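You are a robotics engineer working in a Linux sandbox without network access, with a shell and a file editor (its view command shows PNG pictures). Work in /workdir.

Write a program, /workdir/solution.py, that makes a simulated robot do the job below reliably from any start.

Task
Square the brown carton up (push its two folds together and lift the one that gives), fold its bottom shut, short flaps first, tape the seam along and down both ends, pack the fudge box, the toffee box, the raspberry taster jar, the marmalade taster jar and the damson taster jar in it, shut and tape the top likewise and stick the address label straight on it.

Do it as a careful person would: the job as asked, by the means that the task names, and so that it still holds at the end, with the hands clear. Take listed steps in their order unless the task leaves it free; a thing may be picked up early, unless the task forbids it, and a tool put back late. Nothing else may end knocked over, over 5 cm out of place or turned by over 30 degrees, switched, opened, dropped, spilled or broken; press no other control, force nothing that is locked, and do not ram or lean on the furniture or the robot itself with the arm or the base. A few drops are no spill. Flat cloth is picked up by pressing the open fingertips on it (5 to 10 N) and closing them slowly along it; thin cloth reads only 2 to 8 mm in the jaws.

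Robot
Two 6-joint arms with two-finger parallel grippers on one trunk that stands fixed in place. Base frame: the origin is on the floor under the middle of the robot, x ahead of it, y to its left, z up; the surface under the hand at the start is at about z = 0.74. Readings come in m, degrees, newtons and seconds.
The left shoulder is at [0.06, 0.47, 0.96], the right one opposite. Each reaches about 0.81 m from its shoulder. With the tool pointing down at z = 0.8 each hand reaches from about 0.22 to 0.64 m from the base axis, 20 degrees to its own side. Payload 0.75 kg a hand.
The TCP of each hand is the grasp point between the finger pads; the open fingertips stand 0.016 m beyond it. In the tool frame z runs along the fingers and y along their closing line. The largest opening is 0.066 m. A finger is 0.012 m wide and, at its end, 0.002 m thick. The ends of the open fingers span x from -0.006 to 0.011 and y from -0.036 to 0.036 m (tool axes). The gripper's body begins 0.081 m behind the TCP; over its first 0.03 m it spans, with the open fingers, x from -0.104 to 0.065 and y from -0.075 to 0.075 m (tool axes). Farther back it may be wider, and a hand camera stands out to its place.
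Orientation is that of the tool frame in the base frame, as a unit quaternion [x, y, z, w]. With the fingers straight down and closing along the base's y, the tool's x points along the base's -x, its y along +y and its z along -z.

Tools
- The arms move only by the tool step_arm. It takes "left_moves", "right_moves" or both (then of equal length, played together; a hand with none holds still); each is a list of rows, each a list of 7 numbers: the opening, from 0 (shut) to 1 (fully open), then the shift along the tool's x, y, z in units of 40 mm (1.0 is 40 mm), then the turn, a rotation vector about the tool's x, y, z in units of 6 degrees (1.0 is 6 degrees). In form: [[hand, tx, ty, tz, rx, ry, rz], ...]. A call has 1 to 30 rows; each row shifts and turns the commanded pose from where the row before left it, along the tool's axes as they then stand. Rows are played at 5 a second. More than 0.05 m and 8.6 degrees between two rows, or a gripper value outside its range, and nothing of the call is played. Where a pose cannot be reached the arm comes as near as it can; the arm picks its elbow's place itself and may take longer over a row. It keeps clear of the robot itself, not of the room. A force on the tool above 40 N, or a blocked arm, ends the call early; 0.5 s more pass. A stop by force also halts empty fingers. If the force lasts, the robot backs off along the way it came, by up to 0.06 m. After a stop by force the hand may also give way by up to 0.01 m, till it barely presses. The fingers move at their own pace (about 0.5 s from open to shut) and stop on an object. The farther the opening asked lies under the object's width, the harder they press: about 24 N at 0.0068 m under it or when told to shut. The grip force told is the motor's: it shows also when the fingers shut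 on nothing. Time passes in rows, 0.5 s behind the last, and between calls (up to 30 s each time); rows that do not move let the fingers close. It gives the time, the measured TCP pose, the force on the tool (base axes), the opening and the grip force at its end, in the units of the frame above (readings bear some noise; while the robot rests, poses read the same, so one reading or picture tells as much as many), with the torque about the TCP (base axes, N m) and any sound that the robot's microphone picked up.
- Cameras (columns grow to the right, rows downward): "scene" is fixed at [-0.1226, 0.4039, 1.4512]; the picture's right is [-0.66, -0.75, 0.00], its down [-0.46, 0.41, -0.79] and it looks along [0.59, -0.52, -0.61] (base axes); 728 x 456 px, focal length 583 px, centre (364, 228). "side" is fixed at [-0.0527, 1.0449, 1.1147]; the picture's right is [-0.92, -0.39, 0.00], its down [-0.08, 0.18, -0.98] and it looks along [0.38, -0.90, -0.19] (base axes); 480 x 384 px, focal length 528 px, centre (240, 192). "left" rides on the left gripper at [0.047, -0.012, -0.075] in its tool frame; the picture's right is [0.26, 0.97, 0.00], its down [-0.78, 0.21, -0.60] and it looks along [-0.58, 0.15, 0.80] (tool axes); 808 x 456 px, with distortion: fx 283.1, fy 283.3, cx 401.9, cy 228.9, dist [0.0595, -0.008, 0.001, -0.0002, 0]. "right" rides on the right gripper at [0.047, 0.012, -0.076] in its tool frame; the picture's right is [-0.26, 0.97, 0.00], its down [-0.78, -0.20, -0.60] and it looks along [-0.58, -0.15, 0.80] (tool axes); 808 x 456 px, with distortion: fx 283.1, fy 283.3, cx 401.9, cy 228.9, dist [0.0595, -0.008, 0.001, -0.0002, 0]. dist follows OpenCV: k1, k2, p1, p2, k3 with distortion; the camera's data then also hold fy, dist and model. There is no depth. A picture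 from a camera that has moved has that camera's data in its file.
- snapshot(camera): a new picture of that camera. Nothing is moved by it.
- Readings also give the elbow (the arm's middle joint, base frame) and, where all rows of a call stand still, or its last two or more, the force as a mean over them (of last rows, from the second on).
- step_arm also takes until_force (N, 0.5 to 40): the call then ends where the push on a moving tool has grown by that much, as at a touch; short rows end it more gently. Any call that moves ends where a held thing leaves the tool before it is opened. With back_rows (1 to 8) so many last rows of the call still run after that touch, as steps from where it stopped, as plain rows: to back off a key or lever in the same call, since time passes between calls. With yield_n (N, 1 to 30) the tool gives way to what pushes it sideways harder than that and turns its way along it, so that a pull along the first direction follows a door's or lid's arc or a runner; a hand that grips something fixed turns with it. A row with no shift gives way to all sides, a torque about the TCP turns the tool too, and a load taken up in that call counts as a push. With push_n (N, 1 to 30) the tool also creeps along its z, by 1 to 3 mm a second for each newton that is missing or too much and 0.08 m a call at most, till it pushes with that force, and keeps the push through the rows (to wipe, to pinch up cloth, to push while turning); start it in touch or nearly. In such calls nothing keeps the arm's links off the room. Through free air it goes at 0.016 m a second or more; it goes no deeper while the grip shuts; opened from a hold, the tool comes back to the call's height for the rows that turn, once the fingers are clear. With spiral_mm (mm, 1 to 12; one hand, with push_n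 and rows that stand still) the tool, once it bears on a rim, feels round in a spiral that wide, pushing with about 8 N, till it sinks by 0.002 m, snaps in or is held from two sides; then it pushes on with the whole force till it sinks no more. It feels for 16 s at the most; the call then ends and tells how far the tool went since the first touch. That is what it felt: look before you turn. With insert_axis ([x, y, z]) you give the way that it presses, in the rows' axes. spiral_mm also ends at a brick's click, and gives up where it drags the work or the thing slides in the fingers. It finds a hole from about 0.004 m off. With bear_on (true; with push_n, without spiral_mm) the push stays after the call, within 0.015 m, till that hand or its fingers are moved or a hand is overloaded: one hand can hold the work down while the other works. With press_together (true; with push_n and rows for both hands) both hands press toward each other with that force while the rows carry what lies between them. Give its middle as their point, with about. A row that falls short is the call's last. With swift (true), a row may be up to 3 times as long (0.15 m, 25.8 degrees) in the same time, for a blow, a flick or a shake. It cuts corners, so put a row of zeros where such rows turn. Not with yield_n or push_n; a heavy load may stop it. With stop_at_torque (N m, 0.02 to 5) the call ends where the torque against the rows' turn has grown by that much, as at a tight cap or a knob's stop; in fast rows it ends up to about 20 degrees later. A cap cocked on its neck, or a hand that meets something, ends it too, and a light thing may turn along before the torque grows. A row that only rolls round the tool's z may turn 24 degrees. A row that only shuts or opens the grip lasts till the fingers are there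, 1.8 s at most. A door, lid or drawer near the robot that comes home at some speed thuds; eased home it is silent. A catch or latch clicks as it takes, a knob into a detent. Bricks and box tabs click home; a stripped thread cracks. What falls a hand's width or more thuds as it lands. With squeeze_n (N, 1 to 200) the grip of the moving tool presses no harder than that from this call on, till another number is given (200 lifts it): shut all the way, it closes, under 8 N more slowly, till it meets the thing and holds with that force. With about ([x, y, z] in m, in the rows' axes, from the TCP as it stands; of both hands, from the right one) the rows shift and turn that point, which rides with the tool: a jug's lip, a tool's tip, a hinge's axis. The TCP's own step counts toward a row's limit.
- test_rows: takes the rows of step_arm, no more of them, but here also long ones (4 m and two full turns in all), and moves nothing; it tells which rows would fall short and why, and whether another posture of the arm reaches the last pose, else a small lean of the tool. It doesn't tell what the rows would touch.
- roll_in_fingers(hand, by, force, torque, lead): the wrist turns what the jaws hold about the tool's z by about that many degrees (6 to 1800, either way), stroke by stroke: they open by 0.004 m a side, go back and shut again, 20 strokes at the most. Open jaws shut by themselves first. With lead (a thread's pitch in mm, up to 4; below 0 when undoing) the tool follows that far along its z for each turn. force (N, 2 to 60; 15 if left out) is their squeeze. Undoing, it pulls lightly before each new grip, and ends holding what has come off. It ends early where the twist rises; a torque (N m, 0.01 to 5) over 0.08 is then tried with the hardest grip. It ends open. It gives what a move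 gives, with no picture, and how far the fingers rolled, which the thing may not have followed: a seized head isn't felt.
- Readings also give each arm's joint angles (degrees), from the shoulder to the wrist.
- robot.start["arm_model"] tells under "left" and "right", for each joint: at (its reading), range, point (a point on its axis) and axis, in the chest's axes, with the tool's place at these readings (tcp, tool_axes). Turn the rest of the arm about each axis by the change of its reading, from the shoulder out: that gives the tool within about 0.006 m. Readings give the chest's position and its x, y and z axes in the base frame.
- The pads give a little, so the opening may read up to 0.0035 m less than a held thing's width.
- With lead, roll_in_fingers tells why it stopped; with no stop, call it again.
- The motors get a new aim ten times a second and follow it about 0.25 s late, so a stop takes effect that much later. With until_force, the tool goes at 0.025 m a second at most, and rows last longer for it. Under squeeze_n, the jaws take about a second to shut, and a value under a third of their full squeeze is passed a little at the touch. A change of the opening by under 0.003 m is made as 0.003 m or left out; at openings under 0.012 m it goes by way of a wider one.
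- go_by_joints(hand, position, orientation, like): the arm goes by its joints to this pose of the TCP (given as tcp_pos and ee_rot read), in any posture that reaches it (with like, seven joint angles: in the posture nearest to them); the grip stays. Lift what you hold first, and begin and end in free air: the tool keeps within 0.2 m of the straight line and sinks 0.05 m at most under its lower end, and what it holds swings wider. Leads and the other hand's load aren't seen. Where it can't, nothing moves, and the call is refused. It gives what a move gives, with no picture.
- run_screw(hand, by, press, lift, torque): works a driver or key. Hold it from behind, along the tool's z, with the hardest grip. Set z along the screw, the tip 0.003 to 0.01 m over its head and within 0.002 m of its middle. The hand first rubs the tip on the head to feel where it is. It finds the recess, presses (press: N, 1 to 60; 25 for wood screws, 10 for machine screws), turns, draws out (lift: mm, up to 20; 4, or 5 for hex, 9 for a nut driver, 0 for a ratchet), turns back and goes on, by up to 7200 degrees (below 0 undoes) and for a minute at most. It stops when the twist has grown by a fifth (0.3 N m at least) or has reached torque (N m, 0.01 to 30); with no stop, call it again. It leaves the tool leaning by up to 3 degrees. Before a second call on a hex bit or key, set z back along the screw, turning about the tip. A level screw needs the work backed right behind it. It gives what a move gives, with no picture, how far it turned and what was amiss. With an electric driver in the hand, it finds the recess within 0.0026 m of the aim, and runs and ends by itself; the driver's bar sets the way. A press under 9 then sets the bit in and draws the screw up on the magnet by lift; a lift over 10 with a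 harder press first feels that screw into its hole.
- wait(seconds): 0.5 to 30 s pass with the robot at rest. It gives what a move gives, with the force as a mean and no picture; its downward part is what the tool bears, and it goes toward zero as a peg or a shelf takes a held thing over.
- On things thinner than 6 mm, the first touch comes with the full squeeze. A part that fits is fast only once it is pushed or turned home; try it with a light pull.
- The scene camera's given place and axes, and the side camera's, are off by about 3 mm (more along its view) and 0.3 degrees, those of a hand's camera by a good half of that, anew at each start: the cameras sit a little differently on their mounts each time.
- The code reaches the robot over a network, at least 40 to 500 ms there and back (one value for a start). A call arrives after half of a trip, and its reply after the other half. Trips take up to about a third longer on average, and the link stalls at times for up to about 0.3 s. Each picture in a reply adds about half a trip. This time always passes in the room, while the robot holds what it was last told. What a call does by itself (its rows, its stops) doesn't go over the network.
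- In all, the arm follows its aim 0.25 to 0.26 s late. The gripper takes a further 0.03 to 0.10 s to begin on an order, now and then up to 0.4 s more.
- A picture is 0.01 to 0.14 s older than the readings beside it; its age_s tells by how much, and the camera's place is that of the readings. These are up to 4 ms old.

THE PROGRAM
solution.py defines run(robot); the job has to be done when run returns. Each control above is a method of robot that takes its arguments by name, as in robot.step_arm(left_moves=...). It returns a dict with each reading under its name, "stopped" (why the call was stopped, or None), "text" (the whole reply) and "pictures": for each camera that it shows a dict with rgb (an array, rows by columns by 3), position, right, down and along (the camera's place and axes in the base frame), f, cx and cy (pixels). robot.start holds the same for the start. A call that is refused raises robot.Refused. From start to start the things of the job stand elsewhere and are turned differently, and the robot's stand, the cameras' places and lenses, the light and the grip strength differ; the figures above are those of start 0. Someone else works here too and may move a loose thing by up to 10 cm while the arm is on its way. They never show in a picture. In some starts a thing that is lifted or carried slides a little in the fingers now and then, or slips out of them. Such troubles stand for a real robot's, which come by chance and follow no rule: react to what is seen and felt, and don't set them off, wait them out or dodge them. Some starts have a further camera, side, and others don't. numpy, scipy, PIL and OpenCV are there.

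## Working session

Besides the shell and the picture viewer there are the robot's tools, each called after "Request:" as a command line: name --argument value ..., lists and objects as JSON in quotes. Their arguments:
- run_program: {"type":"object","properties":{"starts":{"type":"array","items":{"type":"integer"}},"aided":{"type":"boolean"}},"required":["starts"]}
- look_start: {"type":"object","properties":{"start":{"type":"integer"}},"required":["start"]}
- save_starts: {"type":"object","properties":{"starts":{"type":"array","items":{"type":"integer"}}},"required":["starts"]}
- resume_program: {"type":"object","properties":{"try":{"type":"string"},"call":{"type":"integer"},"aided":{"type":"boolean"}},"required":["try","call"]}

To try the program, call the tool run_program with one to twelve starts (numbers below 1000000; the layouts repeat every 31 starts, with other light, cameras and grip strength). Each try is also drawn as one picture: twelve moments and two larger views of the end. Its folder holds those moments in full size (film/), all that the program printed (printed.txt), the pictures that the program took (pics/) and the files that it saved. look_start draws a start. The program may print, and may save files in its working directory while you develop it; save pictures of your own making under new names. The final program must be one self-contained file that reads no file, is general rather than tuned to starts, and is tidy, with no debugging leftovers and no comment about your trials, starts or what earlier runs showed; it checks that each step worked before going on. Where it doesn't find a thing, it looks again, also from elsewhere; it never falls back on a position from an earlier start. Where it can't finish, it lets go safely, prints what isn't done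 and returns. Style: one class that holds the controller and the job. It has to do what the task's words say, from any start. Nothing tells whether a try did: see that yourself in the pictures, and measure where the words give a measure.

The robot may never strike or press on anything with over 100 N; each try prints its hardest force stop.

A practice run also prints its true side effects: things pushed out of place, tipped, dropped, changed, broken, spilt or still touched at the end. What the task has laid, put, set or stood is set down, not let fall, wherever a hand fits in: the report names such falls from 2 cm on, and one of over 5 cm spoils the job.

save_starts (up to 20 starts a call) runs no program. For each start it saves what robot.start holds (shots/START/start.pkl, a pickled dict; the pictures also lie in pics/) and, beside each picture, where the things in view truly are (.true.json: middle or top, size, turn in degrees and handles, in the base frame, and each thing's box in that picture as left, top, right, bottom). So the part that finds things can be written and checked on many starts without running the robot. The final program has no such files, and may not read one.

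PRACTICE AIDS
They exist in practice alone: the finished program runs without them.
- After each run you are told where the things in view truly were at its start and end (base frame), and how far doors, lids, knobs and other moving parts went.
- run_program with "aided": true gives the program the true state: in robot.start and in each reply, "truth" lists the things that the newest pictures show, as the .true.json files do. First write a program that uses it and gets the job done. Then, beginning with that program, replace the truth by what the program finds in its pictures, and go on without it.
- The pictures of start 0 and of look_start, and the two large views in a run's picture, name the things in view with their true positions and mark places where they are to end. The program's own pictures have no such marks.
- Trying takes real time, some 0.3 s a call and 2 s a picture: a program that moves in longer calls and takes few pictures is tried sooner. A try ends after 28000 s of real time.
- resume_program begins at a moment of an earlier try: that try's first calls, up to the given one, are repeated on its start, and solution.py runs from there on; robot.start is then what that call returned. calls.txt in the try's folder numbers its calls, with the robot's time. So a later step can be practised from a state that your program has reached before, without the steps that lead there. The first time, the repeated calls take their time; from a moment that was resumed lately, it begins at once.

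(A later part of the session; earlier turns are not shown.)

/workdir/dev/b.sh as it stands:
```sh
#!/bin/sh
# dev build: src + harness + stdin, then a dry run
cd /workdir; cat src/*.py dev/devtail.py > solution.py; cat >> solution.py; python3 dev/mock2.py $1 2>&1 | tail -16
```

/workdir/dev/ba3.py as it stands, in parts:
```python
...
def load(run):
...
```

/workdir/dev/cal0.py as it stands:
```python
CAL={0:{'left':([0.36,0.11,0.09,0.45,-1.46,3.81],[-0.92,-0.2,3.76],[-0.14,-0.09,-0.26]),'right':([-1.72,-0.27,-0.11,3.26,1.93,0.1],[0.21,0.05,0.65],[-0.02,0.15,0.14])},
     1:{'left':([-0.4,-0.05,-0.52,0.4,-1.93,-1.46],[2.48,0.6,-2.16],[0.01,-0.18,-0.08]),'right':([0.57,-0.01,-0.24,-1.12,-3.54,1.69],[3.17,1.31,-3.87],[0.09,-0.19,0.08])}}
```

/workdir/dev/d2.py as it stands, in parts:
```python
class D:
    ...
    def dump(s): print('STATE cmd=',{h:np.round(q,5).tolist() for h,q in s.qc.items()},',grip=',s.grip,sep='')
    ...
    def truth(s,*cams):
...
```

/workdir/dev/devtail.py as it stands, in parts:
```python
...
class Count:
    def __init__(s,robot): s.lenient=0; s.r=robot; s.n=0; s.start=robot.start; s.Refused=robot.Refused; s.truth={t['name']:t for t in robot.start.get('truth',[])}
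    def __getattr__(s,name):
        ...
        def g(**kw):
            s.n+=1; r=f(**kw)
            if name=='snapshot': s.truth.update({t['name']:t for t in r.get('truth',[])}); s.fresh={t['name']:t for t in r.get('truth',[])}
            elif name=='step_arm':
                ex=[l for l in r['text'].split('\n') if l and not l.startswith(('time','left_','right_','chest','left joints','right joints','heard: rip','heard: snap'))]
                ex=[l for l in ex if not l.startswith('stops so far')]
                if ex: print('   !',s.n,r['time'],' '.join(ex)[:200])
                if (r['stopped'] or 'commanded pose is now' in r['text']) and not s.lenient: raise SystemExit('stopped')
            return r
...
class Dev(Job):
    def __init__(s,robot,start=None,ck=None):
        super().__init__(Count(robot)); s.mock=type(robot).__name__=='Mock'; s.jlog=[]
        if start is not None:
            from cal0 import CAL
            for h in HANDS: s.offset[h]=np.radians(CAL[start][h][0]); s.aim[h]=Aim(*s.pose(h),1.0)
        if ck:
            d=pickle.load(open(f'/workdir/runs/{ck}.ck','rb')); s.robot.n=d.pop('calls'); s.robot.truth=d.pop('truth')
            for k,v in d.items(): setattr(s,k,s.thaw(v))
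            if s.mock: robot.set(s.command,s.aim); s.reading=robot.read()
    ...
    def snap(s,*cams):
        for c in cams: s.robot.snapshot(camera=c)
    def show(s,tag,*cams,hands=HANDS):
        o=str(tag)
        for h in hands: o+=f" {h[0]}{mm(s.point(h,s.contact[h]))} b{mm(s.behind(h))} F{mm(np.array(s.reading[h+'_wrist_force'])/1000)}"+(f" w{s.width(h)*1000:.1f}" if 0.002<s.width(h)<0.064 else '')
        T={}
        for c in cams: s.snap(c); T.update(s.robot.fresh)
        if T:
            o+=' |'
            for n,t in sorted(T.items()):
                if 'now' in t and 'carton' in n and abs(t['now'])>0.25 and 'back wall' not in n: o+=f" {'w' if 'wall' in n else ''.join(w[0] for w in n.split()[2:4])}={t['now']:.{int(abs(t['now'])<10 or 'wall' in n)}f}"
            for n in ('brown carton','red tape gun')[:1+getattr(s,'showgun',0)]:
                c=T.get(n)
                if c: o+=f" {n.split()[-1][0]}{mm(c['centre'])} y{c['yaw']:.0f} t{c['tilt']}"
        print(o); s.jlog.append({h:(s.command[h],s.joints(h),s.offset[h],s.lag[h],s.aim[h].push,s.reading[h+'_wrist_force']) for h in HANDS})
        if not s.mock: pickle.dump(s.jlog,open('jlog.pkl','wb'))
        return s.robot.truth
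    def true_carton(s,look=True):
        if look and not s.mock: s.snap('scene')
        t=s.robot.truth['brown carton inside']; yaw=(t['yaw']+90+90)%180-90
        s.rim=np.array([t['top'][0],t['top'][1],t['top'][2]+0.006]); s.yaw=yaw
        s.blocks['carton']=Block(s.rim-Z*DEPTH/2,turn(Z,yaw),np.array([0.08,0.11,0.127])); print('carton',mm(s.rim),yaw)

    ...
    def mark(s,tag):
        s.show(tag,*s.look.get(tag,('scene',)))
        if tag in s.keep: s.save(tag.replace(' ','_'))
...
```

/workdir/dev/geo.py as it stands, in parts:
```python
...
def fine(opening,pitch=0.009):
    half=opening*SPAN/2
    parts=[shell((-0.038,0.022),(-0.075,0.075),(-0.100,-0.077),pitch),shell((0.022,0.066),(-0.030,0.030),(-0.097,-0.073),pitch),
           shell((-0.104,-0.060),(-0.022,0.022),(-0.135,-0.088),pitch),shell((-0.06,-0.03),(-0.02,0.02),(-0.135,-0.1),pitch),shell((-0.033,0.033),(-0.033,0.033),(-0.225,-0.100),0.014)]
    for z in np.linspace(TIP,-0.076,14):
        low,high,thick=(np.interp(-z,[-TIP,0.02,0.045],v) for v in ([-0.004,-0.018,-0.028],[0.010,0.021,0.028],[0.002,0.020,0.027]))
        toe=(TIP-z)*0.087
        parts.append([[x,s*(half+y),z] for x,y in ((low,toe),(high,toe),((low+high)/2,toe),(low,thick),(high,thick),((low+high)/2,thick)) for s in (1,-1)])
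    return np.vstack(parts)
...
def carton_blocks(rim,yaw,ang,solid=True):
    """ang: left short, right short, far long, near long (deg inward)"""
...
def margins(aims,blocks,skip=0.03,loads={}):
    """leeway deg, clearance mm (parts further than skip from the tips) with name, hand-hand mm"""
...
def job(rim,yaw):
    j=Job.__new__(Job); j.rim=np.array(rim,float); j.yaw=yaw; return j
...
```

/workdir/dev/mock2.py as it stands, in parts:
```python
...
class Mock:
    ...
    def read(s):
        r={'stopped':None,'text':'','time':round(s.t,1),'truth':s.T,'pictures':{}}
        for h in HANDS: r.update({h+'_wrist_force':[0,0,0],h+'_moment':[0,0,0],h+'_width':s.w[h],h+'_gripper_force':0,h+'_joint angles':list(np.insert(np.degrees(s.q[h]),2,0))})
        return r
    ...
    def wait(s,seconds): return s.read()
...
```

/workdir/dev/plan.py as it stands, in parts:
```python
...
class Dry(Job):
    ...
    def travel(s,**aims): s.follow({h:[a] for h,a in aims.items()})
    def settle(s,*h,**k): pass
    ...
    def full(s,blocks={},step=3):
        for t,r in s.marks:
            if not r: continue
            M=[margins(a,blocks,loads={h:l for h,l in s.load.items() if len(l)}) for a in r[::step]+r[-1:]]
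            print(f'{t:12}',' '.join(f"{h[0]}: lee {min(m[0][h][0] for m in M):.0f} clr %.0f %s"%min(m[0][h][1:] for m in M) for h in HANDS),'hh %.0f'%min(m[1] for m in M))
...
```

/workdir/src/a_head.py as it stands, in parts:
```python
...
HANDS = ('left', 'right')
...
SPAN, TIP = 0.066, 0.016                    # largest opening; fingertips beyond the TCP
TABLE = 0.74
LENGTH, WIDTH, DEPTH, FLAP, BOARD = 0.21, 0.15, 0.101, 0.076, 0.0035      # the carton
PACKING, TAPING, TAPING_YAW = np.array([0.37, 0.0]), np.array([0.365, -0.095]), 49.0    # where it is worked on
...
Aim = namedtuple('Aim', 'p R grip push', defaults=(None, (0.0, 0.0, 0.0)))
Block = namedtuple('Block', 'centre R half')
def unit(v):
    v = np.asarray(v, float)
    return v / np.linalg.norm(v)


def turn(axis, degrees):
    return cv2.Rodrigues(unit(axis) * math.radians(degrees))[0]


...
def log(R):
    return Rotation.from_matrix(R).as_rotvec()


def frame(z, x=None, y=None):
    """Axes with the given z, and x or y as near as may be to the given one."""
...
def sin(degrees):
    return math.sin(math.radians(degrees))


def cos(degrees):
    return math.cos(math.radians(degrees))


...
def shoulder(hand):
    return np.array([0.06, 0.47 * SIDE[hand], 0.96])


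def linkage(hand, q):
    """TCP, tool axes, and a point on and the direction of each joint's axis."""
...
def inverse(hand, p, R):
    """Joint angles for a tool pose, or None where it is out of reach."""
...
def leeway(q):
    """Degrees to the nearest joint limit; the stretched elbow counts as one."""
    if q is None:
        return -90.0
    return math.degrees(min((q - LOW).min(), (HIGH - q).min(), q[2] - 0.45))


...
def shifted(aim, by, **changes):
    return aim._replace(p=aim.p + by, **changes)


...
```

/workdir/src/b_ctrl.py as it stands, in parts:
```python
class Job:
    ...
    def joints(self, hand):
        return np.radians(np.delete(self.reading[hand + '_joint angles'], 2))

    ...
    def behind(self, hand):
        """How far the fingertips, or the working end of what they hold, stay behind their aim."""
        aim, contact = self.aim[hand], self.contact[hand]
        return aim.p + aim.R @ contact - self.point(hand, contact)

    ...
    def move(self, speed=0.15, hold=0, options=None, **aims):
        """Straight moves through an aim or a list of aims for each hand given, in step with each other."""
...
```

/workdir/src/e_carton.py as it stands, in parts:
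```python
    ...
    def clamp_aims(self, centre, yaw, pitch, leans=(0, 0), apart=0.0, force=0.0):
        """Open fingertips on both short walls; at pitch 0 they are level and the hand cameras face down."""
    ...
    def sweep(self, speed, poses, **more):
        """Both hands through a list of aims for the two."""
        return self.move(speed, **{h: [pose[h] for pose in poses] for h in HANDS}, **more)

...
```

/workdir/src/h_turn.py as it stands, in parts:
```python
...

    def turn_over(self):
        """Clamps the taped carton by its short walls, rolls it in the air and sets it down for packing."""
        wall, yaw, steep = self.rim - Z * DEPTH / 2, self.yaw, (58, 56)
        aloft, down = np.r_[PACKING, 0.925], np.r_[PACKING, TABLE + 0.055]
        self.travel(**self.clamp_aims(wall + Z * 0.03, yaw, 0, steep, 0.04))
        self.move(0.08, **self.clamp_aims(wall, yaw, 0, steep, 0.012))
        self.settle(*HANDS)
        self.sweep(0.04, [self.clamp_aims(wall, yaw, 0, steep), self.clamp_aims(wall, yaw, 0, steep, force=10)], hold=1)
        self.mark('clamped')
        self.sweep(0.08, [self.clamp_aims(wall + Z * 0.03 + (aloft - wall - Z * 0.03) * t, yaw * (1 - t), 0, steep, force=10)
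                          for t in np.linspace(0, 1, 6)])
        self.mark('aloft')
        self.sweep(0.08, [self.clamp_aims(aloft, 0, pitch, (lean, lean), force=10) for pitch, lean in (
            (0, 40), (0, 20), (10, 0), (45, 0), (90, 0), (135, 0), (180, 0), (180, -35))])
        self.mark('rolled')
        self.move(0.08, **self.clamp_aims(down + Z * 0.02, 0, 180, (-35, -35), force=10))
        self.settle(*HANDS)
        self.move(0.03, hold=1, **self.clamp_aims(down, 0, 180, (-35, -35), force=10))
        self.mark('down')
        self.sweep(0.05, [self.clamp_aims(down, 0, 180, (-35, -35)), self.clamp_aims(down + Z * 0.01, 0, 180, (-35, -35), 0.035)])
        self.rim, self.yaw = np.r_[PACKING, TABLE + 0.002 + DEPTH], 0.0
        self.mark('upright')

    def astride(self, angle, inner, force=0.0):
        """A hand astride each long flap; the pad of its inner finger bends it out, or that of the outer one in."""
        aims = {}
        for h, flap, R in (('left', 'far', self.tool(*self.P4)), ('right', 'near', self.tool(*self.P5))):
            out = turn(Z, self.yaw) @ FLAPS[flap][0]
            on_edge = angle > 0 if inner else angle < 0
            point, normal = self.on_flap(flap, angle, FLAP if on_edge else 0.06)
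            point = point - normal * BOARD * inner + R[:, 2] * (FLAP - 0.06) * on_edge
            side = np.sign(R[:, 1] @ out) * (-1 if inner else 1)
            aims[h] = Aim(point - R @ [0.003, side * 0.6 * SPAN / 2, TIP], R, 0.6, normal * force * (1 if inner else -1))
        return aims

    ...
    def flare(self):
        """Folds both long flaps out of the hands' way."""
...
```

```bash
cd /workdir
python3 - <<'E'
s=open('src/h_turn.py').read()
a=s.index('    def turn_over'); b=s.index('    def astride')
s=s[:a]+'''    def square_on(self):
        """Turns the standing carton on the spot until its short walls face the hands."""
        wall, steep = self.rim - Z * 0.06, (56, 50)
        self.travel(**self.clamp_aims(wall + Z * 0.03, self.yaw, 0, steep, 0.04))
        self.move(0.08, **self.clamp_aims(wall, self.yaw, 0, steep, 0.012))
        self.sweep(0.08, [self.clamp_aims(wall, yaw, 0, steep, force=3) for yaw in (self.yaw, *np.linspace(self.yaw, 0, 6))], hold=1)
        self.sweep(0.08, [self.clamp_aims(wall, 0, 0, steep), self.clamp_aims(wall + Z * 0.02, 0, 0, steep, 0.04)])
        self.yaw = 0.0
        self.mark('square on')

    def turn_over(self):
        """Clamps the taped carton by its short walls, rolls it in the air and sets it down for packing."""
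        wall, yaw, high = self.rim - Z * 0.068, self.yaw, 0.905
        aloft, down = np.r_[PACKING, high], np.r_[PACKING, TABLE + 0.071]
        self.travel(**self.clamp_aims(wall + Z * 0.02, yaw, 180, (-8, -8), 0.04))
        self.move(0.08, **self.clamp_aims(wall, yaw, 180, (-8, -8), 0.012))
        self.settle(*HANDS)
        self.sweep(0.04, [self.clamp_aims(wall, yaw, 180, (-8, -8), force=force) for force in (0, 11)], hold=1)
        self.mark('clamped')
        self.sweep(0.08, [self.clamp_aims(wall + Z * 0.03, yaw, 180, (-4, -4), force=11), self.clamp_aims(aloft, 0, 180, force=11)])
        self.mark('aloft')
        self.sweep(0.08, [self.clamp_aims(aloft, 0, pitch, force=11) for pitch in (135, 90, 45, 0)])
        self.mark('rolled')
        self.move(0.08, **self.clamp_aims(down + Z * 0.015, 0, 0, (6, 6), force=11))
        self.settle(*HANDS)
        self.move(0.03, hold=1, **self.clamp_aims(down, 0, 0, (8, 8), force=11))
        self.mark('down')
        self.sweep(0.05, [self.clamp_aims(down, 0, 0, (8, 8)), self.clamp_aims(down + Z * 0.02, 0, 0, (15, 15), 0.035)])
        self.rim, self.yaw = np.r_[PACKING, TABLE + 0.002 + DEPTH], 0.0
        self.mark('upright')

'''+s[b:]
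open('src/h_turn.py','w').write(s)
s=open('dev/devtail.py').read()
s=s.replace("s.reading[h+'_wrist_force']) for h in HANDS})","s.reading[h+'_wrist_force'],s.reading[h+'_moment']) for h in HANDS})")
s=s.replace("""            elif name=='step_arm':
""","""            elif name=='step_arm':
                if hasattr(s,'job'): s.log.append({h:(s.job.command[h].copy(),r[h+'_joint angles'],r[h+'_wrist_force'],r[h+'_moment']) for h in HANDS})
                s.sounds+=r['text'].partition('heard:')[2].partition('\\n')[0]
""").replace("s.lenient=0;","s.lenient=0; s.log=[]; s.sounds='';").replace("s.jlog=[]\n","s.jlog=[]; s.robot.job=s\n")
s=s.replace("pickle.dump(s.jlog,open('jlog.pkl','wb'))","pickle.dump(s.robot.log,open('jlog.pkl','wb'))")
s=s.replace("    look={}\n","""    def true_upright(s):
        if s.mock: return
        s.snap('scene'); t=s.robot.truth['brown carton inside']; s.yaw=(t['yaw']+90+90)%180-90; s.rim=np.array([t['top'][0],t['top'][1],0.843]); print('upright',t)
        s.blocks['carton']=Block(s.rim-Z*0.013,turn(Z,s.yaw),np.array([0.08,0.11,0.09]))
    look={}
""")
open('dev/devtail.py','w').write(s)
E
cat > /tmp/t.py <<'E'
exec(open('/workdir/dev/plan.py').read())
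j=Dry([0.365,-0.095,0.917],49); j.square_on(); j.turn_over(); j.full()
E
python3 /tmp/t.py
cat > /tmp/x.py <<'E'
def run(robot):
    j=Dev(robot,ck='049_start0/gun_back'); j.keep=('upright','flared'); j.look={'astride':(),'down':(),'clamped':()}; j.true_carton(False); j.rim[2]=0.917; j.square_on()
    if j.mock: j.blocks['carton']=j.blocks['carton']._replace(R=np.eye(3))
    else: j.true_carton(False)
    j.rim[2]=0.917; j.turn_over(); j.blocks['carton']=Block(j.rim-Z*0.013,np.eye(3),np.array([0.08,0.11,0.09])); j.true_upright()
    j.flare(); j.robot.wait(seconds=20); j.mark('later')
E
cat /tmp/x.py | dev/b.sh 0
```

```text
square on    l: lee 10 clr 55 stand r: lee 18 clr 97 stand hh 99
clamped      l: lee 23 clr 18 table r: lee 29 clr 18 table hh 99
aloft        l: lee 25 clr 28 table r: lee 31 clr 28 table hh 99
rolled       l: lee 13 clr 56 table r: lee 13 clr 56 table hh 99
down         l: lee 6 clr 21 table r: lee 6 clr 21 table hh 99
upright      l: lee 6 clr 21 table r: lee 6 clr 21 table hh 99
mock ok 77 s
```

Request:
resume_program --try "049_start0" --call 228 --aided true

```text
start 0: the program ran to its end; ended at 515 s after 40 calls; force stops 0; side effects: none; picture: runs/052_start0/film.png
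truly, at the start (base frame, m): brown carton middle [0.42, -0.065, 0.742], turned -90.0 degrees; fudge box middle [0.609, -0.219, 0.754], turned -16.0 degrees; brown carton inside top [0.375, -0.065, 0.818], turned -90.0 degrees; toffee box middle [0.613, -0.3, 0.757], turned 19.0 degrees; raspberry taster jar middle [0.332, 0.106, 0.761], turned 81.0 degrees; marmalade taster jar middle [0.483, 0.091, 0.761], turned -70.0 degrees; damson taster jar middle [0.345, 0.172, 0.761], turned -23.0 degrees; address label middle [0.63, 0.07, 0.815], turned -90.0 degrees; brown carton back bottom flap middle [0.331, -0.215, 0.751], turned to 0.0 degrees (shut 90.0, open 0.0); brown carton back wall middle [0.42, -0.215, 0.751], turned to 178.0 degrees (shut 90.0, open 0.0); brown carton left bottom flap middle [0.335, -0.035, 0.748], turned to 0.0 degrees (shut 90.0, open 0.0); brown carton back top flap middle [0.509, -0.215, 0.751], turned to 0.0 degrees (shut 90.0, open 0.0); brown carton front bottom flap middle [0.331, -0.065, 0.742], turned to 0.0 degrees (shut 90.0, open 0.0); brown carton left wall middle [0.42, -0.035, 0.748], turned to 2.0 degrees (shut 90.0, open 0.0); brown carton front top flap middle [0.509, -0.065, 0.742], turned to 0.0 degrees (shut 90.0, open 0.0); brown carton left top flap middle [0.505, -0.035, 0.748], turned to 0.0 degrees (shut 90.0, open 0.0)
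truly, at the end (base frame, m): brown carton middle [0.45, 0.003, 0.792], turned -89.0 degrees; fudge box middle [0.609, -0.219, 0.754], turned -16.0 degrees; brown carton inside top [0.373, 0.002, 0.748], turned -89.0 degrees; toffee box middle [0.613, -0.3, 0.757], turned 19.0 degrees; raspberry taster jar middle [0.366, 0.44, 0.761], turned 137.0 degrees; marmalade taster jar middle [0.438, 0.443, 0.761], turned -34.0 degrees; damson taster jar middle [0.298, 0.44, 0.761], turned 16.0 degrees; address label middle [0.63, 0.07, 0.815], turned -90.0 degrees; brown carton front top flap middle [0.479, 0.004, 0.868], turned to -50.0 degrees (shut 90.0, open 0.0); brown carton back top flap middle [0.269, -0.004, 0.869], turned to -46.5 degrees (shut 90.0, open 0.0); brown carton left top flap middle [0.372, 0.106, 0.877], turned to -0.0 degrees (shut 90.0, open 0.0); brown carton back wall middle [0.297, -0.004, 0.792], turned to 92.2 degrees (shut 90.0, open 0.0); brown carton right top flap middle [0.375, -0.107, 0.877], turned to 0.0 degrees (shut 90.0, open 0.0); brown carton left wall middle [0.372, 0.106, 0.792], turned to 87.8 degrees (shut 90.0, open 0.0); brown carton front bottom flap middle [0.412, 0.003, 0.742], turned to 90.2 degrees (shut 90.0, open 0.0); brown carton right wall middle [0.375, -0.107, 0.792], turned to 87.8 degrees (shut 90.0, open 0.0)
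truly, parts that move: brown carton back bottom flap turns from 90 (shut) to 0 (open) degrees: 0 at the start, 0 to 90.3 on the way, 90.2 at the end; brown carton back wall turns from 90 (shut) to 0 (open) degrees: 178 at the start, 92.2 to 178 on the way, 92.2 at the end; brown carton left bottom flap turns from 90 (shut) to 0 (open) degrees: 0 at the start, 0 to 90 on the way, 89.9 at the end; brown carton back top flap turns from 90 (shut) to 0 (open) degrees: 0 at the start, -89.8 to 1.6 on the way, -46.5 at the end; brown carton front bottom flap turns from 90 (shut) to 0 (open) degrees: 0 at the start, 0 to 90.2 on the way, 90.2 at the end; brown carton left wall turns from 90 (shut) to 0 (open) degrees: 2 at the start, 2 to 87.8 on the way, 87.8 at the end; brown carton front top flap turns from 90 (shut) to 0 (open) degrees: 0 at the start, -95.8 to 1.2 on the way, -50 at the end; brown carton left top flap turns from 90 (shut) to 0 (open) degrees: 0 at the start, 0 to 0 on the way, -0 at the end
carton [361,-91,917] 50.0
square on l[361,62,875] b[0,-1,4] F[9,-9,-5] r[360,-241,878] b[1,-1,1] F[9,4,-5] | bb=90 fb=90 lb=90 w=87.8 rb=90 w=87.8 c[283,-91,866] y-86 t90
carton [360,-86,917] 4.0
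clamped l[351,20,848] b[2,4,-2] F[-7,13,5] r[372,-196,846] b[-4,1,0] F[-4,-8,4]
aloft l[367,106,901] b[3,2,1] F[6,2,-9] r[373,-109,900] b[-3,0,2] F[0,-8,-10] | bb=90 lb=90 w=87.8 rb=90 w=87.8 c[290,0,923] y-87 t90
rolled l[371,109,906] b[-1,-1,2] F[8,3,-10] r[368,-106,905] b[2,-3,3] F[7,-3,-9] | fb=90 lb=90 w=87.8 rb=90 w=87.8 c[449,6,884] y-91 t90
down l[372,109,815] b[-2,0,-1] F[-4,10,5] r[371,-107,817] b[-1,-2,-3] F[-9,-12,7]
upright l[365,143,830] b[5,2,4] F[6,-2,-10] r[373,-150,832] b[-3,5,2] F[6,3,-10] | bt=1.2 lb=90 w=87.8 rb=90 w=87.8 c[450,4,792] y-90 t90
CK upright call 252 t 468.0
upright {'name': 'brown carton inside', 'top': [0.373, 0.004, 0.748], 'size': [0.198, 0.138], 'yaw': -90.0}
astride l[451,-7,907] b[1,0,0] F[2,-3,-2] w39.6 r[295,14,903] b[0,2,2] F[4,8,-5] w40.0
half l[511,-1,888] b[-1,3,1] F[-15,7,5] w40.0 r[243,3,893] b[-7,4,-6] F[6,1,1] w41.1 | bb=90 bt=-40 fb=90 ft=-47 w=87.8 c[451,1,792] y-89 t90
out l[525,-1,846] b[3,3,6] F[-15,9,5] w40.0 r[222,3,849] b[-3,4,1] F[2,1,8] w40.0 | bb=90 bt=-90 fb=90 ft=-96 c[451,1,792] y-89 t90
flared l[503,2,937] b[-1,0,8] F[3,-2,-6] w39.6 r[247,6,945] b[-3,0,-1] F[1,2,-7] w40.0 | bb=90 bt=-46 fb=90 ft=-50 w=87.8 c[450,3,792] y-89 t90
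CK flared call 266 t 493.9
later l[503,2,937] b[-1,0,8] F[3,-2,-6] w39.6 r[247,6,945] b[-3,0,-1] F[1,2,-7] w40.0 | bt=-46 fb=90 ft=-50 w=87.8 w=87.8 c[450,3,792] y-89 t90
```

```bash
cd /workdir; cat > /tmp/t.py <<'E'
exec(open('/workdir/dev/geo.py').read())
import pickle
L=pickle.load(open('/workdir/runs/052_start0/jlog.pkl','rb')); D=[];T=[]
for e in L:
  for h in HANDS:
    cmd,q,F,M=e[h]; q=np.radians(np.delete(q,2)); p,R,pts,ax=linkage(h,q)
    T.append(-(np.cross(ax,p-pts)@F+ax@M)); D.append(cmd-q)
D=np.array(D);T=np.array(T)
for i in range(6):
    k=D[:,i]@T[:,i]/(D[:,i]@D[:,i]); print(i,'K',round(k,1),'inv',round(T[:,i]@T[:,i]/(D[:,i]@T[:,i]),1),'res',np.std(T[:,i]-k*D[:,i]).round(2),'range',np.abs(T[:,i]).max().round(2),np.degrees(np.abs(D[:,i]).max()).round(2))
import matplotlib
E
python3 /tmp/t.py 2>&1 | head -6; python3 - <<'E'
import json,glob,numpy as np
for n in ('fudge box','toffee box','raspberry taster jar','address label','red tape gun'):
    for f in glob.glob('/workdir/shots/0/pics/*.true.json'):
        t=[t for t in json.load(open(f))['things'] if t['name']==n]
        if t: print(t[0]); break
E
```

```text
0 K 7.9 inv 136.4 res 1.51 range 3.93 18.24
1 K 9.2 inv 121.6 res 2.14 range 4.79 19.51
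2 K 5.3 inv 80.7 res 1.9 range 4.11 30.87
3 K 0.2 inv 50.7 res 0.53 range 1.54 56.13
4 K -2.5 inv -119.7 res 1.7 range 3.9 31.29
5 K 0.1 inv 1.1 res 0.07 range 0.18 55.9
{'name': 'fudge box', 'centre': [0.609, -0.219, 0.754], 'size': [0.085, 0.042, 0.028], 'yaw': -16.0, 'tilt': 0, 'foot_top_z': [0.74, 0.768], 'box': [184, 211, 217, 228]}
{'name': 'toffee box', 'centre': [0.613, -0.3, 0.757], 'size': [0.075, 0.045, 0.034], 'yaw': 19.0, 'tilt': 0, 'foot_top_z': [0.74, 0.774], 'box': [198, 205, 225, 220]}
{'name': 'raspberry taster jar', 'centre': [0.332, 0.106, 0.761], 'size': [0.044, 0.044, 0.042], 'yaw': 81.0, 'tilt': 0, 'foot_top_z': [0.74, 0.782], 'box': [237, 252, 259, 278]}
{'name': 'address label', 'centre': [0.63, 0.07, 0.815], 'size': [0.076, 0.114, 0.0], 'yaw': -90.0, 'tilt': 0, 'foot_top_z': [0.814, 0.816], 'box': [102, 215, 163, 228]}
```

```bash
cd /workdir; sed -i 's/^D=np.array(D);T=np.array(T)/D=np.array(D);T=np.array(T); m=np.abs(D).max(1)<0.1; D,T=D[m],T[m]; print(m.sum())/; s/^import matplotlib/for i in (3,4): o=np.argsort(D[:,i])[::3]; print([(round(float(np.degrees(D[k,i])),1),round(float(T[k,i]),2)) for k in o])/' /tmp/t.py; python3 /tmp/t.py
```

```text
56
0 K 74.6 inv 122.2 res 1.04 range 3.93 2.29
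1 K 131.6 inv 197.5 res 1.41 range 4.79 2.01
2 K 112.7 inv 475.5 res 1.57 range 4.11 1.48
3 K 16.3 inv 179.4 res 0.52 range 1.54 1.13
4 K -2.6 inv -34977.7 res 1.75 range 3.9 0.92
5 K 1.8 inv 39.1 res 0.07 range 0.18 1.1
[(-0.9, 0.09), (-0.9, -0.92), (-0.6, -0.83), (-0.6, -0.75), (-0.5, 0.29), (-0.4, 0.72), (-0.3, 0.72), (-0.2, -0.29), (-0.2, 0.99), (-0.0, -0.19), (0.1, 0.91), (0.2, -0.14), (0.3, 0.06), (0.4, 0.63), (0.4, 0.18), (0.7, -0.32), (0.8, 0.12), (1.0, -0.1), (1.0, -0.01)]
[(-0.9, 3.62), (-0.6, 0.24), (-0.5, -1.56), (-0.4, -1.66), (-0.4, 1.56), (-0.3, -1.17), (-0.3, 1.4), (-0.2, -0.26), (-0.2, -1.26), (-0.1, 0.26), (-0.1, 0.81), (-0.1, -0.33), (-0.1, -0.17), (-0.0, -0.97), (0.0, 1.34), (0.1, -0.56), (0.1, -2.75), (0.3, 1.92), (0.5, 2.57)]
```

```bash
cd /workdir; cat > /tmp/t.py <<'E'
exec(open('/workdir/dev/geo.py').read())
rim=np.array([0.37,0,0.843]); B=carton_blocks(rim,0,(0,0,-45,-45),False); FL=0.7475
def pose(c,y,zb,hold,tau,sig,head,grip):
    # thing's bottom middle at (c,y,zb); tau: top toward the camera side; sig: top toward the middle
    R=turn(X,sig*np.sign(y))@turn(Z,head)@frame(-Z,x=-X)@turn(Y,-tau)
    up=turn(X,sig*np.sign(y))@Z
    return Aim(np.array([0.37+c,y,zb+0.022*sin(sig)])+up*hold-R@[0.003,0,TIP],R,grip)
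def ev(h,a,extra={}):
    o=[margins({h:shifted(a,Z*z)},{**B,**extra},skip=0.0)[0][h] for z in (0,0.015,0.03,0.05,0.08)]
    return min(m[0] for m in o),min(m[1:] for m in o)
a=pose(0,0.04,FL,0.03,20,0,0,1); print('top dir',-a.R[:,2],'cam',a.R[:,0])
for name,h,y,zb,hold in (('fudge','right',-0.04,FL,0.014),('toffee','right',-0.04,FL+0.028,0.018)):
  for head in (0,180):
    for tau in (-10,0,10,20,30,40):
        r=[(ev(h,pose(c,y,zb,hold,tau,12,head,0.75)),c) for c in np.arange(-0.024,0.025,0.008)]
        (lee,(clr,n)),c=max(r,key=lambda v:v[0][1][0]); print(name,head,tau,'c',round(c*1000),'lee',round(lee),'clr',round(clr),n,end=' | ')
    print()
ex={'stack':Block(np.array([0.37,-0.04,FL+0.031]),np.eye(3),np.array([0.043,0.0225,0.031]))}
for c in (-0.048,0,0.048):
  for head in (0,180):
    r=[(ev('left',pose(c,y,FL,0.028,tau,sig,head,0.75),ex),tau,sig,y) for tau in range(-12,37,4) for sig,y in ((12,0.04),(15,0.046),(18,0.05))]
    r.sort(key=lambda v:-v[0][1][0]); print('jar',c,head,[(round(l),round(cl),n,t,s,y) for (l,(cl,n)),t,s,y in r[:3]])
E
python3 /tmp/t.py
```

```text
top dir [-0.342 -0.     0.94 ] cam [-0.94   0.    -0.342]
fudge 0 -10 c -16 lee 4 clr -2 far | fudge 0 0 c -16 lee 11 clr 0 near | fudge 0 10 c 16 lee 11 clr 6 far | fudge 0 20 c 24 lee 14 clr 1 nearw | fudge 0 30 c 0 lee 18 clr -2 near | fudge 0 40 c 24 lee 16 clr -2 nearw | 
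fudge 180 -10 c 16 lee 12 clr -2 near | fudge 180 0 c 16 lee 7 clr 0 far | fudge 180 10 c -16 lee 6 clr 6 near | fudge 180 20 c -24 lee -1 clr 1 farw | fudge 180 30 c 0 lee -90 clr -2 far | fudge 180 40 c -24 lee -90 clr -2 farw | 
toffee 0 -10 c -24 lee 8 clr 5 far | toffee 0 0 c -24 lee 14 clr 15 rs | toffee 0 10 c 0 lee 16 clr 14 rs | toffee 0 20 c 24 lee 17 clr 12 rs | toffee 0 30 c -8 lee 22 clr -2 near | toffee 0 40 c 16 lee 21 clr -2 near | 
toffee 180 -10 c 24 lee 13 clr 5 near | toffee 180 0 c 8 lee 10 clr 15 rs | toffee 180 10 c -24 lee 9 clr 14 rs | toffee 180 20 c -24 lee -90 clr 12 rs | toffee 180 30 c 8 lee -90 clr -2 far | toffee 180 40 c -16 lee -90 clr -2 far | 
jar -0.048 0 [(10, 0, 'near', -8, 15, 0.046), (7, 0, 'stack', -12, 15, 0.046), (5, -1, 'stack', -12, 18, 0.05)]
jar -0.048 180 [(8, 0, 'near', 12, 15, 0.046), (3, 0, 'stack', 16, 18, 0.05), (3, -1, 'stack', 20, 15, 0.046)]
jar 0 0 [(7, 1, 'stack', 4, 18, 0.05), (9, 1, 'stack', 0, 12, 0.04), (11, 0, 'stack', 4, 12, 0.04)]
jar 0 180 [(1, 1, 'stack', 4, 18, 0.05), (10, 1, 'stack', 0, 12, 0.04), (7, 0, 'stack', 4, 12, 0.04)]
jar 0.048 0 [(6, 0, 'far', 12, 15, 0.046), (6, 0, 'stack', 16, 18, 0.05), (11, -1, 'stack', 20, 15, 0.046)]
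jar 0.048 180 [(5, 0, 'far', -8, 15, 0.046), (7, 0, 'stack', -12, 15, 0.046), (5, -1, 'stack', -12, 18, 0.05)]
```

```bash
cd /workdir; sed -i 's/(-0.100,-0.077),pitch),shell((0.022,0.066),(-0.030,0.030),(-0.097,-0.073),pitch)/(-0.104,-0.080),pitch),shell((0.022,0.066),(-0.026,0.026),(-0.100,-0.077),pitch)/' dev/geo.py; cat > /tmp/t.py <<'E'
exec(open('/workdir/dev/geo.py').read())
rim=np.array([0.37,0,0.843]); B=carton_blocks(rim,0,(0,0,-45,-45),False); FL=0.7475
for k in ('ls','rs','lsw','rsw'): del B[k]
def pose(c,y,zb,hold,tau,head,grip):
    R=turn(Z,head)@frame(-Z,x=-X)@turn(Y,-tau)
    return Aim(np.array([0.37+c,y,zb+hold])-R@[0.003,0,TIP],R,grip)
def ev(h,a,extra={}):
    o=[margins({h:shifted(a,Z*z)},{**B,**extra},skip=0.03)[0][h] for z in (0,0.015,0.03,0.05,0.08)]
    return min(m[0] for m in o),min(m[1:] for m in o)
for name,h,y,zb,hold in (('fudge','right',-0.018,FL,0.016),('toffee','right',0.018,FL,0.02)):
  for head in (0,180):
    for tau in (-10,0,5,10,15,20,25):
        r=[(ev(h,pose(c,y,zb,hold,tau,head,0.75)),c) for c in np.arange(-0.024,0.025,0.006)]
        (lee,(clr,n)),c=max(r,key=lambda v:v[0][1][0]); print(name[0],head,tau,'c',round(c*1000),'lee',round(lee),'clr',round(clr),n,end=' | ')
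    print()
for c,y in ((-0.042,0.018),(0,-0.018),(0.042,0.018),(-0.042,-0.018),(0,0.018),(0.042,-0.018)):
  for head in (0,180):
    r=[(ev('left',pose(c,y,FL,0.029,tau,head,0.75)),tau) for tau in range(-16,37,4)]
    r.sort(key=lambda v:-v[0][1][0]); print('jar',c,y,head,[(round(l),round(cl),n,t) for (l,(cl,n)),t in r[:3]])
E
python3 /tmp/t.py
```

```text
f 0 -10 c -24 lee 12 clr -1 far | f 0 0 c -18 lee 16 clr 5 near | f 0 5 c 0 lee 16 clr 8 far | f 0 10 c 12 lee 17 clr 9 nearw | f 0 15 c 24 lee 17 clr 12 nearw | f 0 20 c 24 lee 18 clr 3 nearw | f 0 25 c 24 lee 19 clr -1 nearw | 
f 180 -10 c 24 lee 16 clr -1 near | f 180 0 c 18 lee 12 clr 5 far | f 180 5 c 0 lee 12 clr 8 near | f 180 10 c -12 lee 11 clr 9 farw | f 180 15 c -24 lee 10 clr 12 farw | f 180 20 c -24 lee 6 clr 3 farw | f 180 25 c -24 lee 2 clr -1 farw | 
t 0 -10 c -24 lee 3 clr -1 far | t 0 0 c -18 lee 9 clr 8 near | t 0 5 c 0 lee 9 clr 11 far | t 0 10 c 18 lee 9 clr 11 far | t 0 15 c 24 lee 10 clr 13 nearw | t 0 20 c 24 lee 12 clr 5 near | t 0 25 c 24 lee 13 clr -1 nearw | 
t 180 -10 c 24 lee 9 clr -1 near | t 180 0 c 18 lee 4 clr 8 far | t 180 5 c 0 lee 4 clr 11 near | t 180 10 c -18 lee 3 clr 11 near | t 180 15 c -24 lee -1 clr 13 farw | t 180 20 c -24 lee -90 clr 5 far | t 180 25 c -24 lee -90 clr -1 farw | 
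jar -0.042 0.018 0 [(16, 13, 'near', -8), (18, 5, 'near', -4), (14, 3, 'far', -12)]
jar -0.042 0.018 180 [(10, 24, 'farw', 20), (7, 17, 'farw', 24), (13, 15, 'near', 16)]
jar 0 -0.018 0 [(9, 14, 'far', 4), (11, 12, 'near', 8), (7, 4, 'far', 0)]
jar 0 -0.018 180 [(5, 14, 'near', 4), (-4, 12, 'far', 8), (8, 4, 'near', 0)]
jar 0.042 0.018 0 [(18, 24, 'nearw', 20), (19, 17, 'nearw', 24), (17, 15, 'far', 16)]
jar 0.042 0.018 180 [(14, 13, 'far', -8), (12, 5, 'far', -4), (16, 3, 'near', -12)]
jar -0.042 -0.018 0 [(9, 13, 'near', -8), (11, 5, 'near', -4), (6, 3, 'far', -12)]
jar -0.042 -0.018 180 [(-2, 24, 'farw', 20), (-90, 17, 'farw', 24), (4, 15, 'near', 16)]
jar 0 0.018 0 [(17, 14, 'far', 4), (18, 12, 'near', 8), (15, 4, 'far', 0)]
jar 0 0.018 180 [(14, 14, 'near', 4), (11, 12, 'far', 8), (16, 4, 'near', 0)]
jar 0.042 -0.018 0 [(11, 24, 'nearw', 20), (12, 17, 'nearw', 24), (9, 15, 'far', 16)]
jar 0.042 -0.018 180 [(6, 13, 'far', -8), (-1, 5, 'far', -4), (8, 3, 'near', -12)]
```

```bash
cd /workdir; cat dev/vw.py | head -50; python3 - <<'E'
import json,glob,numpy as np
for i in range(31):
    T={}
    for f in glob.glob(f'/workdir/shots/{i}/pics/*.true.json'):
        for t in json.load(open(f))['things']: T[t['name']]=t
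    def g(n):
        t=T.get(n); return '      -       ' if not t else '%3.0f,%4.0f,%4.0f'%(t['centre'][0]*1000,t['centre'][1]*1000,t['yaw'])
    print('%2d'%i,*[g(n)+' |' for n in ('brown carton','fudge box','toffee box','address label','red tape gun')],*['%3.0f,%4.0f'%tuple(np.array(T[n]['centre'][:2])*1000) if n in T else '-' for n in ('raspberry taster jar','marmalade taster jar','damson taster jar')], [n for n in T if not any(k in n for k in('carton','box','jar','label','gun'))] or '')
E
```

```text
import sys; sys.path.insert(0,'/workdir/dev')
from kin import *
from cal0 import CAL
import pickle
from truecam import proj, ortho
np.set_printoptions(suppress=True,precision=4,linewidth=200)
def mount(start,h):
    s=pickle.load(open(f'/workdir/shots/{start}/start.pkl','rb')); q=np.radians(np.delete(s['arm_model'][h]['at'],2)); p,R=fk(h,q); cam=s['pictures'][h]
    return R.T@(cam['position']-p),R.T@ortho(cam)
def loadcam(path,start=0,flip=False):
    cam=json.load(open(path+'.json')); cam['img']=cv2.imread(path+'.png'); h=path.split('_')[-1]
    R=ortho(cam); c=np.array(cam['position'])
    if h in SIDE:
        cm,Rm=mount(start,h); Rt=R@Rm.T; p=c-Rt@cm; q=ik(h,p,Rt,all=True)[int(flip)]
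        off,dm,dr=CAL[start][h]; p,Rt=fk(h,q+np.radians(off)); c=p+Rt@(cm+np.array(dm)/1000); R=Rt@rv(np.radians(dr))@Rm
        cam['tool']=(p,Rt)
    cam['R'],cam['c']=R,c
    return cam
def plane_view(cam,O,U,V,ur,vr,res=0.0004,grid=0.01,gamma=0.7):
    O,U,V=map(np.array,(O,U,V))
    u=np.arange(ur[0],ur[1],res); v=np.arange(vr[1],vr[0],-res)
    P=O+u[None,:,None]*U+v[:,None,None]*V
    m=proj(cam,P,cam['R'],cam['c']).astype(np.float32)
    im=cv2.remap(cam['img'],m[...,0],m[...,1],cv2.INTER_CUBIC); im=(255*(im/255.)**gamma).astype(np.uint8)
    if grid:
        for a in np.arange(np.ceil(ur[0]/grid),ur[1]/grid):
            for b in np.arange(np.ceil(vr[0]/grid),vr[1]/grid):
                x,y=int(round((a*grid-ur[0])/res)),int(round((vr[1]-b*grid)/res))
                cv2.circle(im,(x,y),2 if a%5==0 and b%5==0 else 1,(255,255,0),-1)
                if a%5==0 and b%5==0: cv2.putText(im,f'{a*grid*1000:.0f},{b*grid*1000:.0f}',(x+3,y-3),0,0.35,(255,255,0))
    return im
def ray(cam,uv):
    K=np.array([[cam['f'],0,cam['cx']],[0,cam.get('fy',cam['f']),cam['cy']],[0,0,1]])
    xy=cv2.undistortPoints(np.array([[uv]],float),K,np.array(cam.get('dist',[0,0,0,0,0.]),float))[0,0]
    return cam['R']@np.r_[xy,1]
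def onz(cam,uv,z):
    d=ray(cam,uv); return cam['c']+d*(z-cam['c'][2])/d[2]
 0 420, -65, -90 | 609,-219, -16 | 613,-300,  19 | 630,  70, -90 |       -        | 332, 106 483,  91 345, 172 
 1 392,   1, -85 | 621, -68, -76 | 614,-180, 165 | 640, 159, -77 |       -        | 275, 281 364, 214 441, 191 
 2 398,-192, -98 | 617,-263,  44 | 592,-370, -54 | 602, -49, -91 |       -        | 479,  -2 286,  96 589,  68 
 3 444, -82, -86 | 630, -85, -74 | 635,-205,-113 | 633,  92,-124 | 437,-407,   9 | 511, 125 377, 178 341,  73 
 4 420, -65, -90 | 613, -92,  46 | 622,-285,  48 | 630,  70, -90 |       -        | 513,  87 298, 165 539, 164 
 5 388, -93, -79 | 577,-141, -12 | 585,-265, -76 | 609,  58, -87 |       -        | 281, 162 395,  99 434, 180 
 6 370,-180, -74 | 633,-190,-104 | 603,-333,  76 | 575,  12,-122 | 437,-499,  13 | 302,  16 463,  94 452,  20 
 7 423,-100,-112 | 614,-133,-161 | 603,-295, 115 | 616,  96, -76 |       -        | 331, 220 304,  95 522, 118 
 8 491,-102, -88 | 676,-127,-109 | 670,-250, 108 | 647, 103,-129 | 496,-433,   1 | 348,  58 504,  62 478, 146 
 9 336,   1,-100 | 574,   5,  21 | 569,-178,  58 | 605, 135, -82 |       -        | 288, 166 376, 279 489, 150 ['teal t-shirt']
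10 441, -84,-102 | 607,-119, -85 | 605,-234,-115 | 555, 122, -92 |       -        | 371, 242 416, 138 287,  67 
11 408, -81, -83 | 592,-122,  19 | 610,-241,  61 | 560,   2, -79 |       -        | 316, 165 491, 119 355,  84 
12 397,  -5,-110 | 601,  80, 148 | 627,-117, -12 | 614, 208, -90 |       -        | 353, 182 439, 186 461, 320 
13 383,  36,-108 | 608,  73,  -5 | 625,-169,  48 | 629, 182, -93 |       -        | 298, 221 392, 224 511, 226 
14 467, -93, -91 | 694,-166,  70 | 642,-285, 157 | 600,  72, -77 |       -        | 322, 182 349,  82 497, 165 
15 432, -73, -84 | 538, 124, -76 | 627,-275,  49 | 641, 116, -98 |       -        | 381,  77 457, 100 370, 194 
16 320,  20, -83 | 571,  -7, -66 | 548,-174,-162 | 621, 179, -63 |       -        | 288, 337 468, 202 289, 187 
17 310,  14, -76 | 565, -99,-116 | 559,-194,  10 | 581, 156, -84 |       -        | 366, 203 487,  97 497,   5 
18 405,-102, -82 | 629, -69,-178 | 615,-263,-129 | 644, 112, -71 |       -        | 335, 195 382,  90 484, 102 
19 420, -65, -90 | 620, -63, 171 | 596,-169,-138 | 630,  70, -90 |       -        | 360, 167 460, 191 551, 130 
20 470,  85, -90 | 640,  92, -79 | 645,-145,  40 | 680, 220, -90 |       -        | 322, 265 455, 303 586, 250 
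21 378, -29, -77 | 624, -60, -24 | 611,-200, 176 | 599, 213, -70 | 463,-351,   5 | 392, 179 432, 281 584,  42 
22 379, -63, -80 | 600,-177,  14 | 615,-301,-125 | 561, 149, -68 |       -        | 576,  -2 458, 100 286, 160 
23       -        | 616, -68, -36 | 628,-293,-180 | 607,  71, -80 |       -        | 318, 104 575, 192 420,  86 
24 429, -97, -80 | 605,  41,  86 | 625,-209, -74 | 596, 174, -88 |       -        | 295,  45 401, 105 416, 194 
25 410,-109,-100 | 648,-124, -81 | 675,-265,-180 | 615,  49, -61 |       -        | 417, 141 324, 152 489,  64 
26 420,-105, -89 | 449,  98,  74 | 599,-300, 107 | 586, 106, -82 |       -        | 280,  95 281, 177 408, 224 
27 326,-117,-106 | 552,-199, -88 | 593,-299,  91 | 622, -56, -77 |       -        | 342, 103 504, -27 421, 128 
28 412, -82,-115 | 621, -54, 128 | 648,-277,-130 | 662, 102, -93 |       -        | 519, 196 389, 224 428, 133 
29 371,-161, -86 | 649,-124,-129 | 638,-302,-175 | 599,  73, -82 |       -        | 337, 133 433,  71 561, -83 
30 420, -65, -90 | 590, -58, -83 | 594,-240, -87 | 630,  70, -90 |       -        | 314, 110 380,  95 447, 160 
```

```bash
cd /workdir; cat > /tmp/x.py <<'E'
def run(robot):
    j=Dev(robot,ck='052_start0/flared'); j.blocks['carton']=Block(j.rim-Z*0.013,np.eye(3),np.array([0.14,0.11,0.09]))
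    j.blocks['gun']=Block(np.array([0.434,-0.45,0.769]),turn(Z,10),np.array([0.153,0.063,0.029]))
    j.move(left=shifted(j.aim['left'],Z*0.05+Y*0.1),right=shifted(j.aim['right'],Z*0.05))
    h='left'; P=np.array([0.42,0.26,TABLE]); out=unit((P-shoulder(h))*[1,1,0]); D=[]
    for ax,t in (('y',0),('y',12),('y',22),('y',32),('y',45),('-y',15),('-y',30),('-y',42),('x',15),('x',30),('x',45)):
        z=out*sin(t)-Z*cos(t)
        R=frame(z,x=-out-Z*(t>0)) if ax=='y' else frame(z,x=out+Z) if ax=='-y' else frame(z,y=out+Z)
        if ax=='-y' and leeway(inverse(h,P-z*TIP,R))<0: print('skip',ax,t); continue
        c=np.array([{'y':0.010,'-y':-0.004,'x':0.003}[ax] if t else 0.003,0,TIP]); j.contact[h]=c
        A=lambda d,f,up=0: Aim(P-out*d+Z*up-R@c,R,0.0,-Z*f)
        j.travel(**{h:A(0,0,0.03)}); j.move(0.05,hold=1,**{h:[A(0,0),A(0,8)]}); b0=j.behind(h); d0=j.command[h]-j.joints(h); F0=np.array(j.reading[h+'_wrist_force'])
        j.move(0.04,hold=1,**{h:A(0.03,8)}); b1=j.behind(h); j.move(0.04,hold=1,**{h:A(-0.0,8)}); b2=j.behind(h)
        print(ax,t,'lag',round(b0@out*1000),round(b1@out*1000),round(b2@out*1000),'z',round(b0[2]*1000),'F',F0)
        j.move(**{h:[A(0,0),A(0,0,0.03)]})
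E
cat /tmp/x.py | dev/b.sh 0
```

```text
    with contextlib.redirect_stdout(buf): G['run'](m)
                                          ~~~~~~~~^^^
  File "/workdir/solution.py", line 811, in run
    j.move(0.04,hold=1,**{h:A(0.03,8)}); b1=j.behind(h); j.move(0.04,hold=1,**{h:A(-0.0,8)}); b2=j.behind(h)
    ~~~~~~^^^^^^^^^^^^^^^^^^^^^^^^^^^^^
  File "/workdir/solution.py", line 263, in move
    return self.follow({h: p + p[-1:] * hold for h, p in paths.items()}, **(options or {}))
           ~~~~~~~~~~~^^^^^^^^^^^^^^^^^^^^^^^^^^^^^^^^^^^^^^^^^^^^^^^^^^^^^^^^^^^^^^^^^^^^^
  File "/workdir/solution.py", line 228, in follow
    rows = {h: self.rows(h, path + path[-1:] * (count - len(path))) for h, path in paths.items()}
               ~~~~~~~~~^^^^^^^^^^^^^^^^^^^^^^^^^^^^^^^^^^^^^^^^^^^
  File "/workdir/solution.py", line 214, in rows
    q = self.solve(hand, aim)
  File "/workdir/solution.py", line 207, in solve
    raise RuntimeError(f'the {hand} hand cannot reach {np.round(aim.p, 3)}')
RuntimeError: the left hand cannot reach [0.403 0.27  0.759]
```

```bash
cd /workdir; sed -i "s/if ax=='-y' and leeway(inverse(h,P-z\*TIP,R))<0: print('skip',ax,t); continue/R=R@turn(Z,0); P=np.array([0.42,0.26,TABLE]); side=np.cross(Z,out)\n        if ax=='-y': z=side*sin(t)-Z*cos(t); R=frame(z,x=side+Z)/" /tmp/x.py; cat /tmp/x.py | dev/b.sh 0
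```

```text
    with contextlib.redirect_stdout(buf): G['run'](m)
                                          ~~~~~~~~^^^
  File "/workdir/solution.py", line 812, in run
    j.move(0.04,hold=1,**{h:A(0.03,8)}); b1=j.behind(h); j.move(0.04,hold=1,**{h:A(-0.0,8)}); b2=j.behind(h)
    ~~~~~~^^^^^^^^^^^^^^^^^^^^^^^^^^^^^
  File "/workdir/solution.py", line 263, in move
    return self.follow({h: p + p[-1:] * hold for h, p in paths.items()}, **(options or {}))
           ~~~~~~~~~~~^^^^^^^^^^^^^^^^^^^^^^^^^^^^^^^^^^^^^^^^^^^^^^^^^^^^^^^^^^^^^^^^^^^^^
  File "/workdir/solution.py", line 228, in follow
    rows = {h: self.rows(h, path + path[-1:] * (count - len(path))) for h, path in paths.items()}
               ~~~~~~~~~^^^^^^^^^^^^^^^^^^^^^^^^^^^^^^^^^^^^^^^^^^^
  File "/workdir/solution.py", line 214, in rows
    q = self.solve(hand, aim)
  File "/workdir/solution.py", line 207, in solve
    raise RuntimeError(f'the {hand} hand cannot reach {np.round(aim.p, 3)}')
RuntimeError: the left hand cannot reach [0.403 0.27  0.759]
```

```bash
cd /workdir; python3 - <<'E'
s=open('/tmp/x.py').read()
s=s.replace("if ax=='-y': z=side*sin(t)-Z*cos(t); R=frame(z,x=side+Z)","if ax=='-y': R=max([frame(k*side*sin(t)-Z*cos(t),x=k*side+Z) for k in (1,-1)],key=lambda R:leeway(inverse(h,P-R[:,2]*TIP,R)))\n        print('DBG',ax,t,round(leeway(inverse(h,P-R[:,2]*TIP,R))),end=' ')")
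s=s.replace("P=np.array([0.42,0.26,TABLE])","P=np.array([0.49,0.27,TABLE])")
open('/tmp/x.py','w').write(s)
E
cat /tmp/x.py | dev/b.sh 0
```

```text
DBG y 12 21 y 12 lag 13 8 8 z 16 F [0 0 0]
DBG y 22 5 y 22 lag 14 10 10 z 16 F [0 0 0]
DBG y 32 -10 
Traceback (most recent call last):
  File "/workdir/dev/mock2.py", line 34, in <module>
    with contextlib.redirect_stdout(buf): G['run'](m)
                                          ~~~~~~~~^^^
  File "/workdir/solution.py", line 812, in run
    j.travel(**{h:A(0,0,0.03)}); j.move(0.05,hold=1,**{h:[A(0,0),A(0,8)]}); b0=j.behind(h); d0=j.command[h]-j.joints(h); F0=np.array(j.reading[h+'_wrist_force'])
    ~~~~~~~~^^^^^^^^^^^^^^^^^^^
  File "/workdir/solution.py", line 343, in travel
    there = {h: self.solve(h, a) for h, a in aims.items()}
                ~~~~~~~~~~^^^^^^
  File "/workdir/solution.py", line 207, in solve
    raise RuntimeError(f'the {hand} hand cannot reach {np.round(aim.p, 3)}')
RuntimeError: the left hand cannot reach [0.49  0.27  0.789]
```

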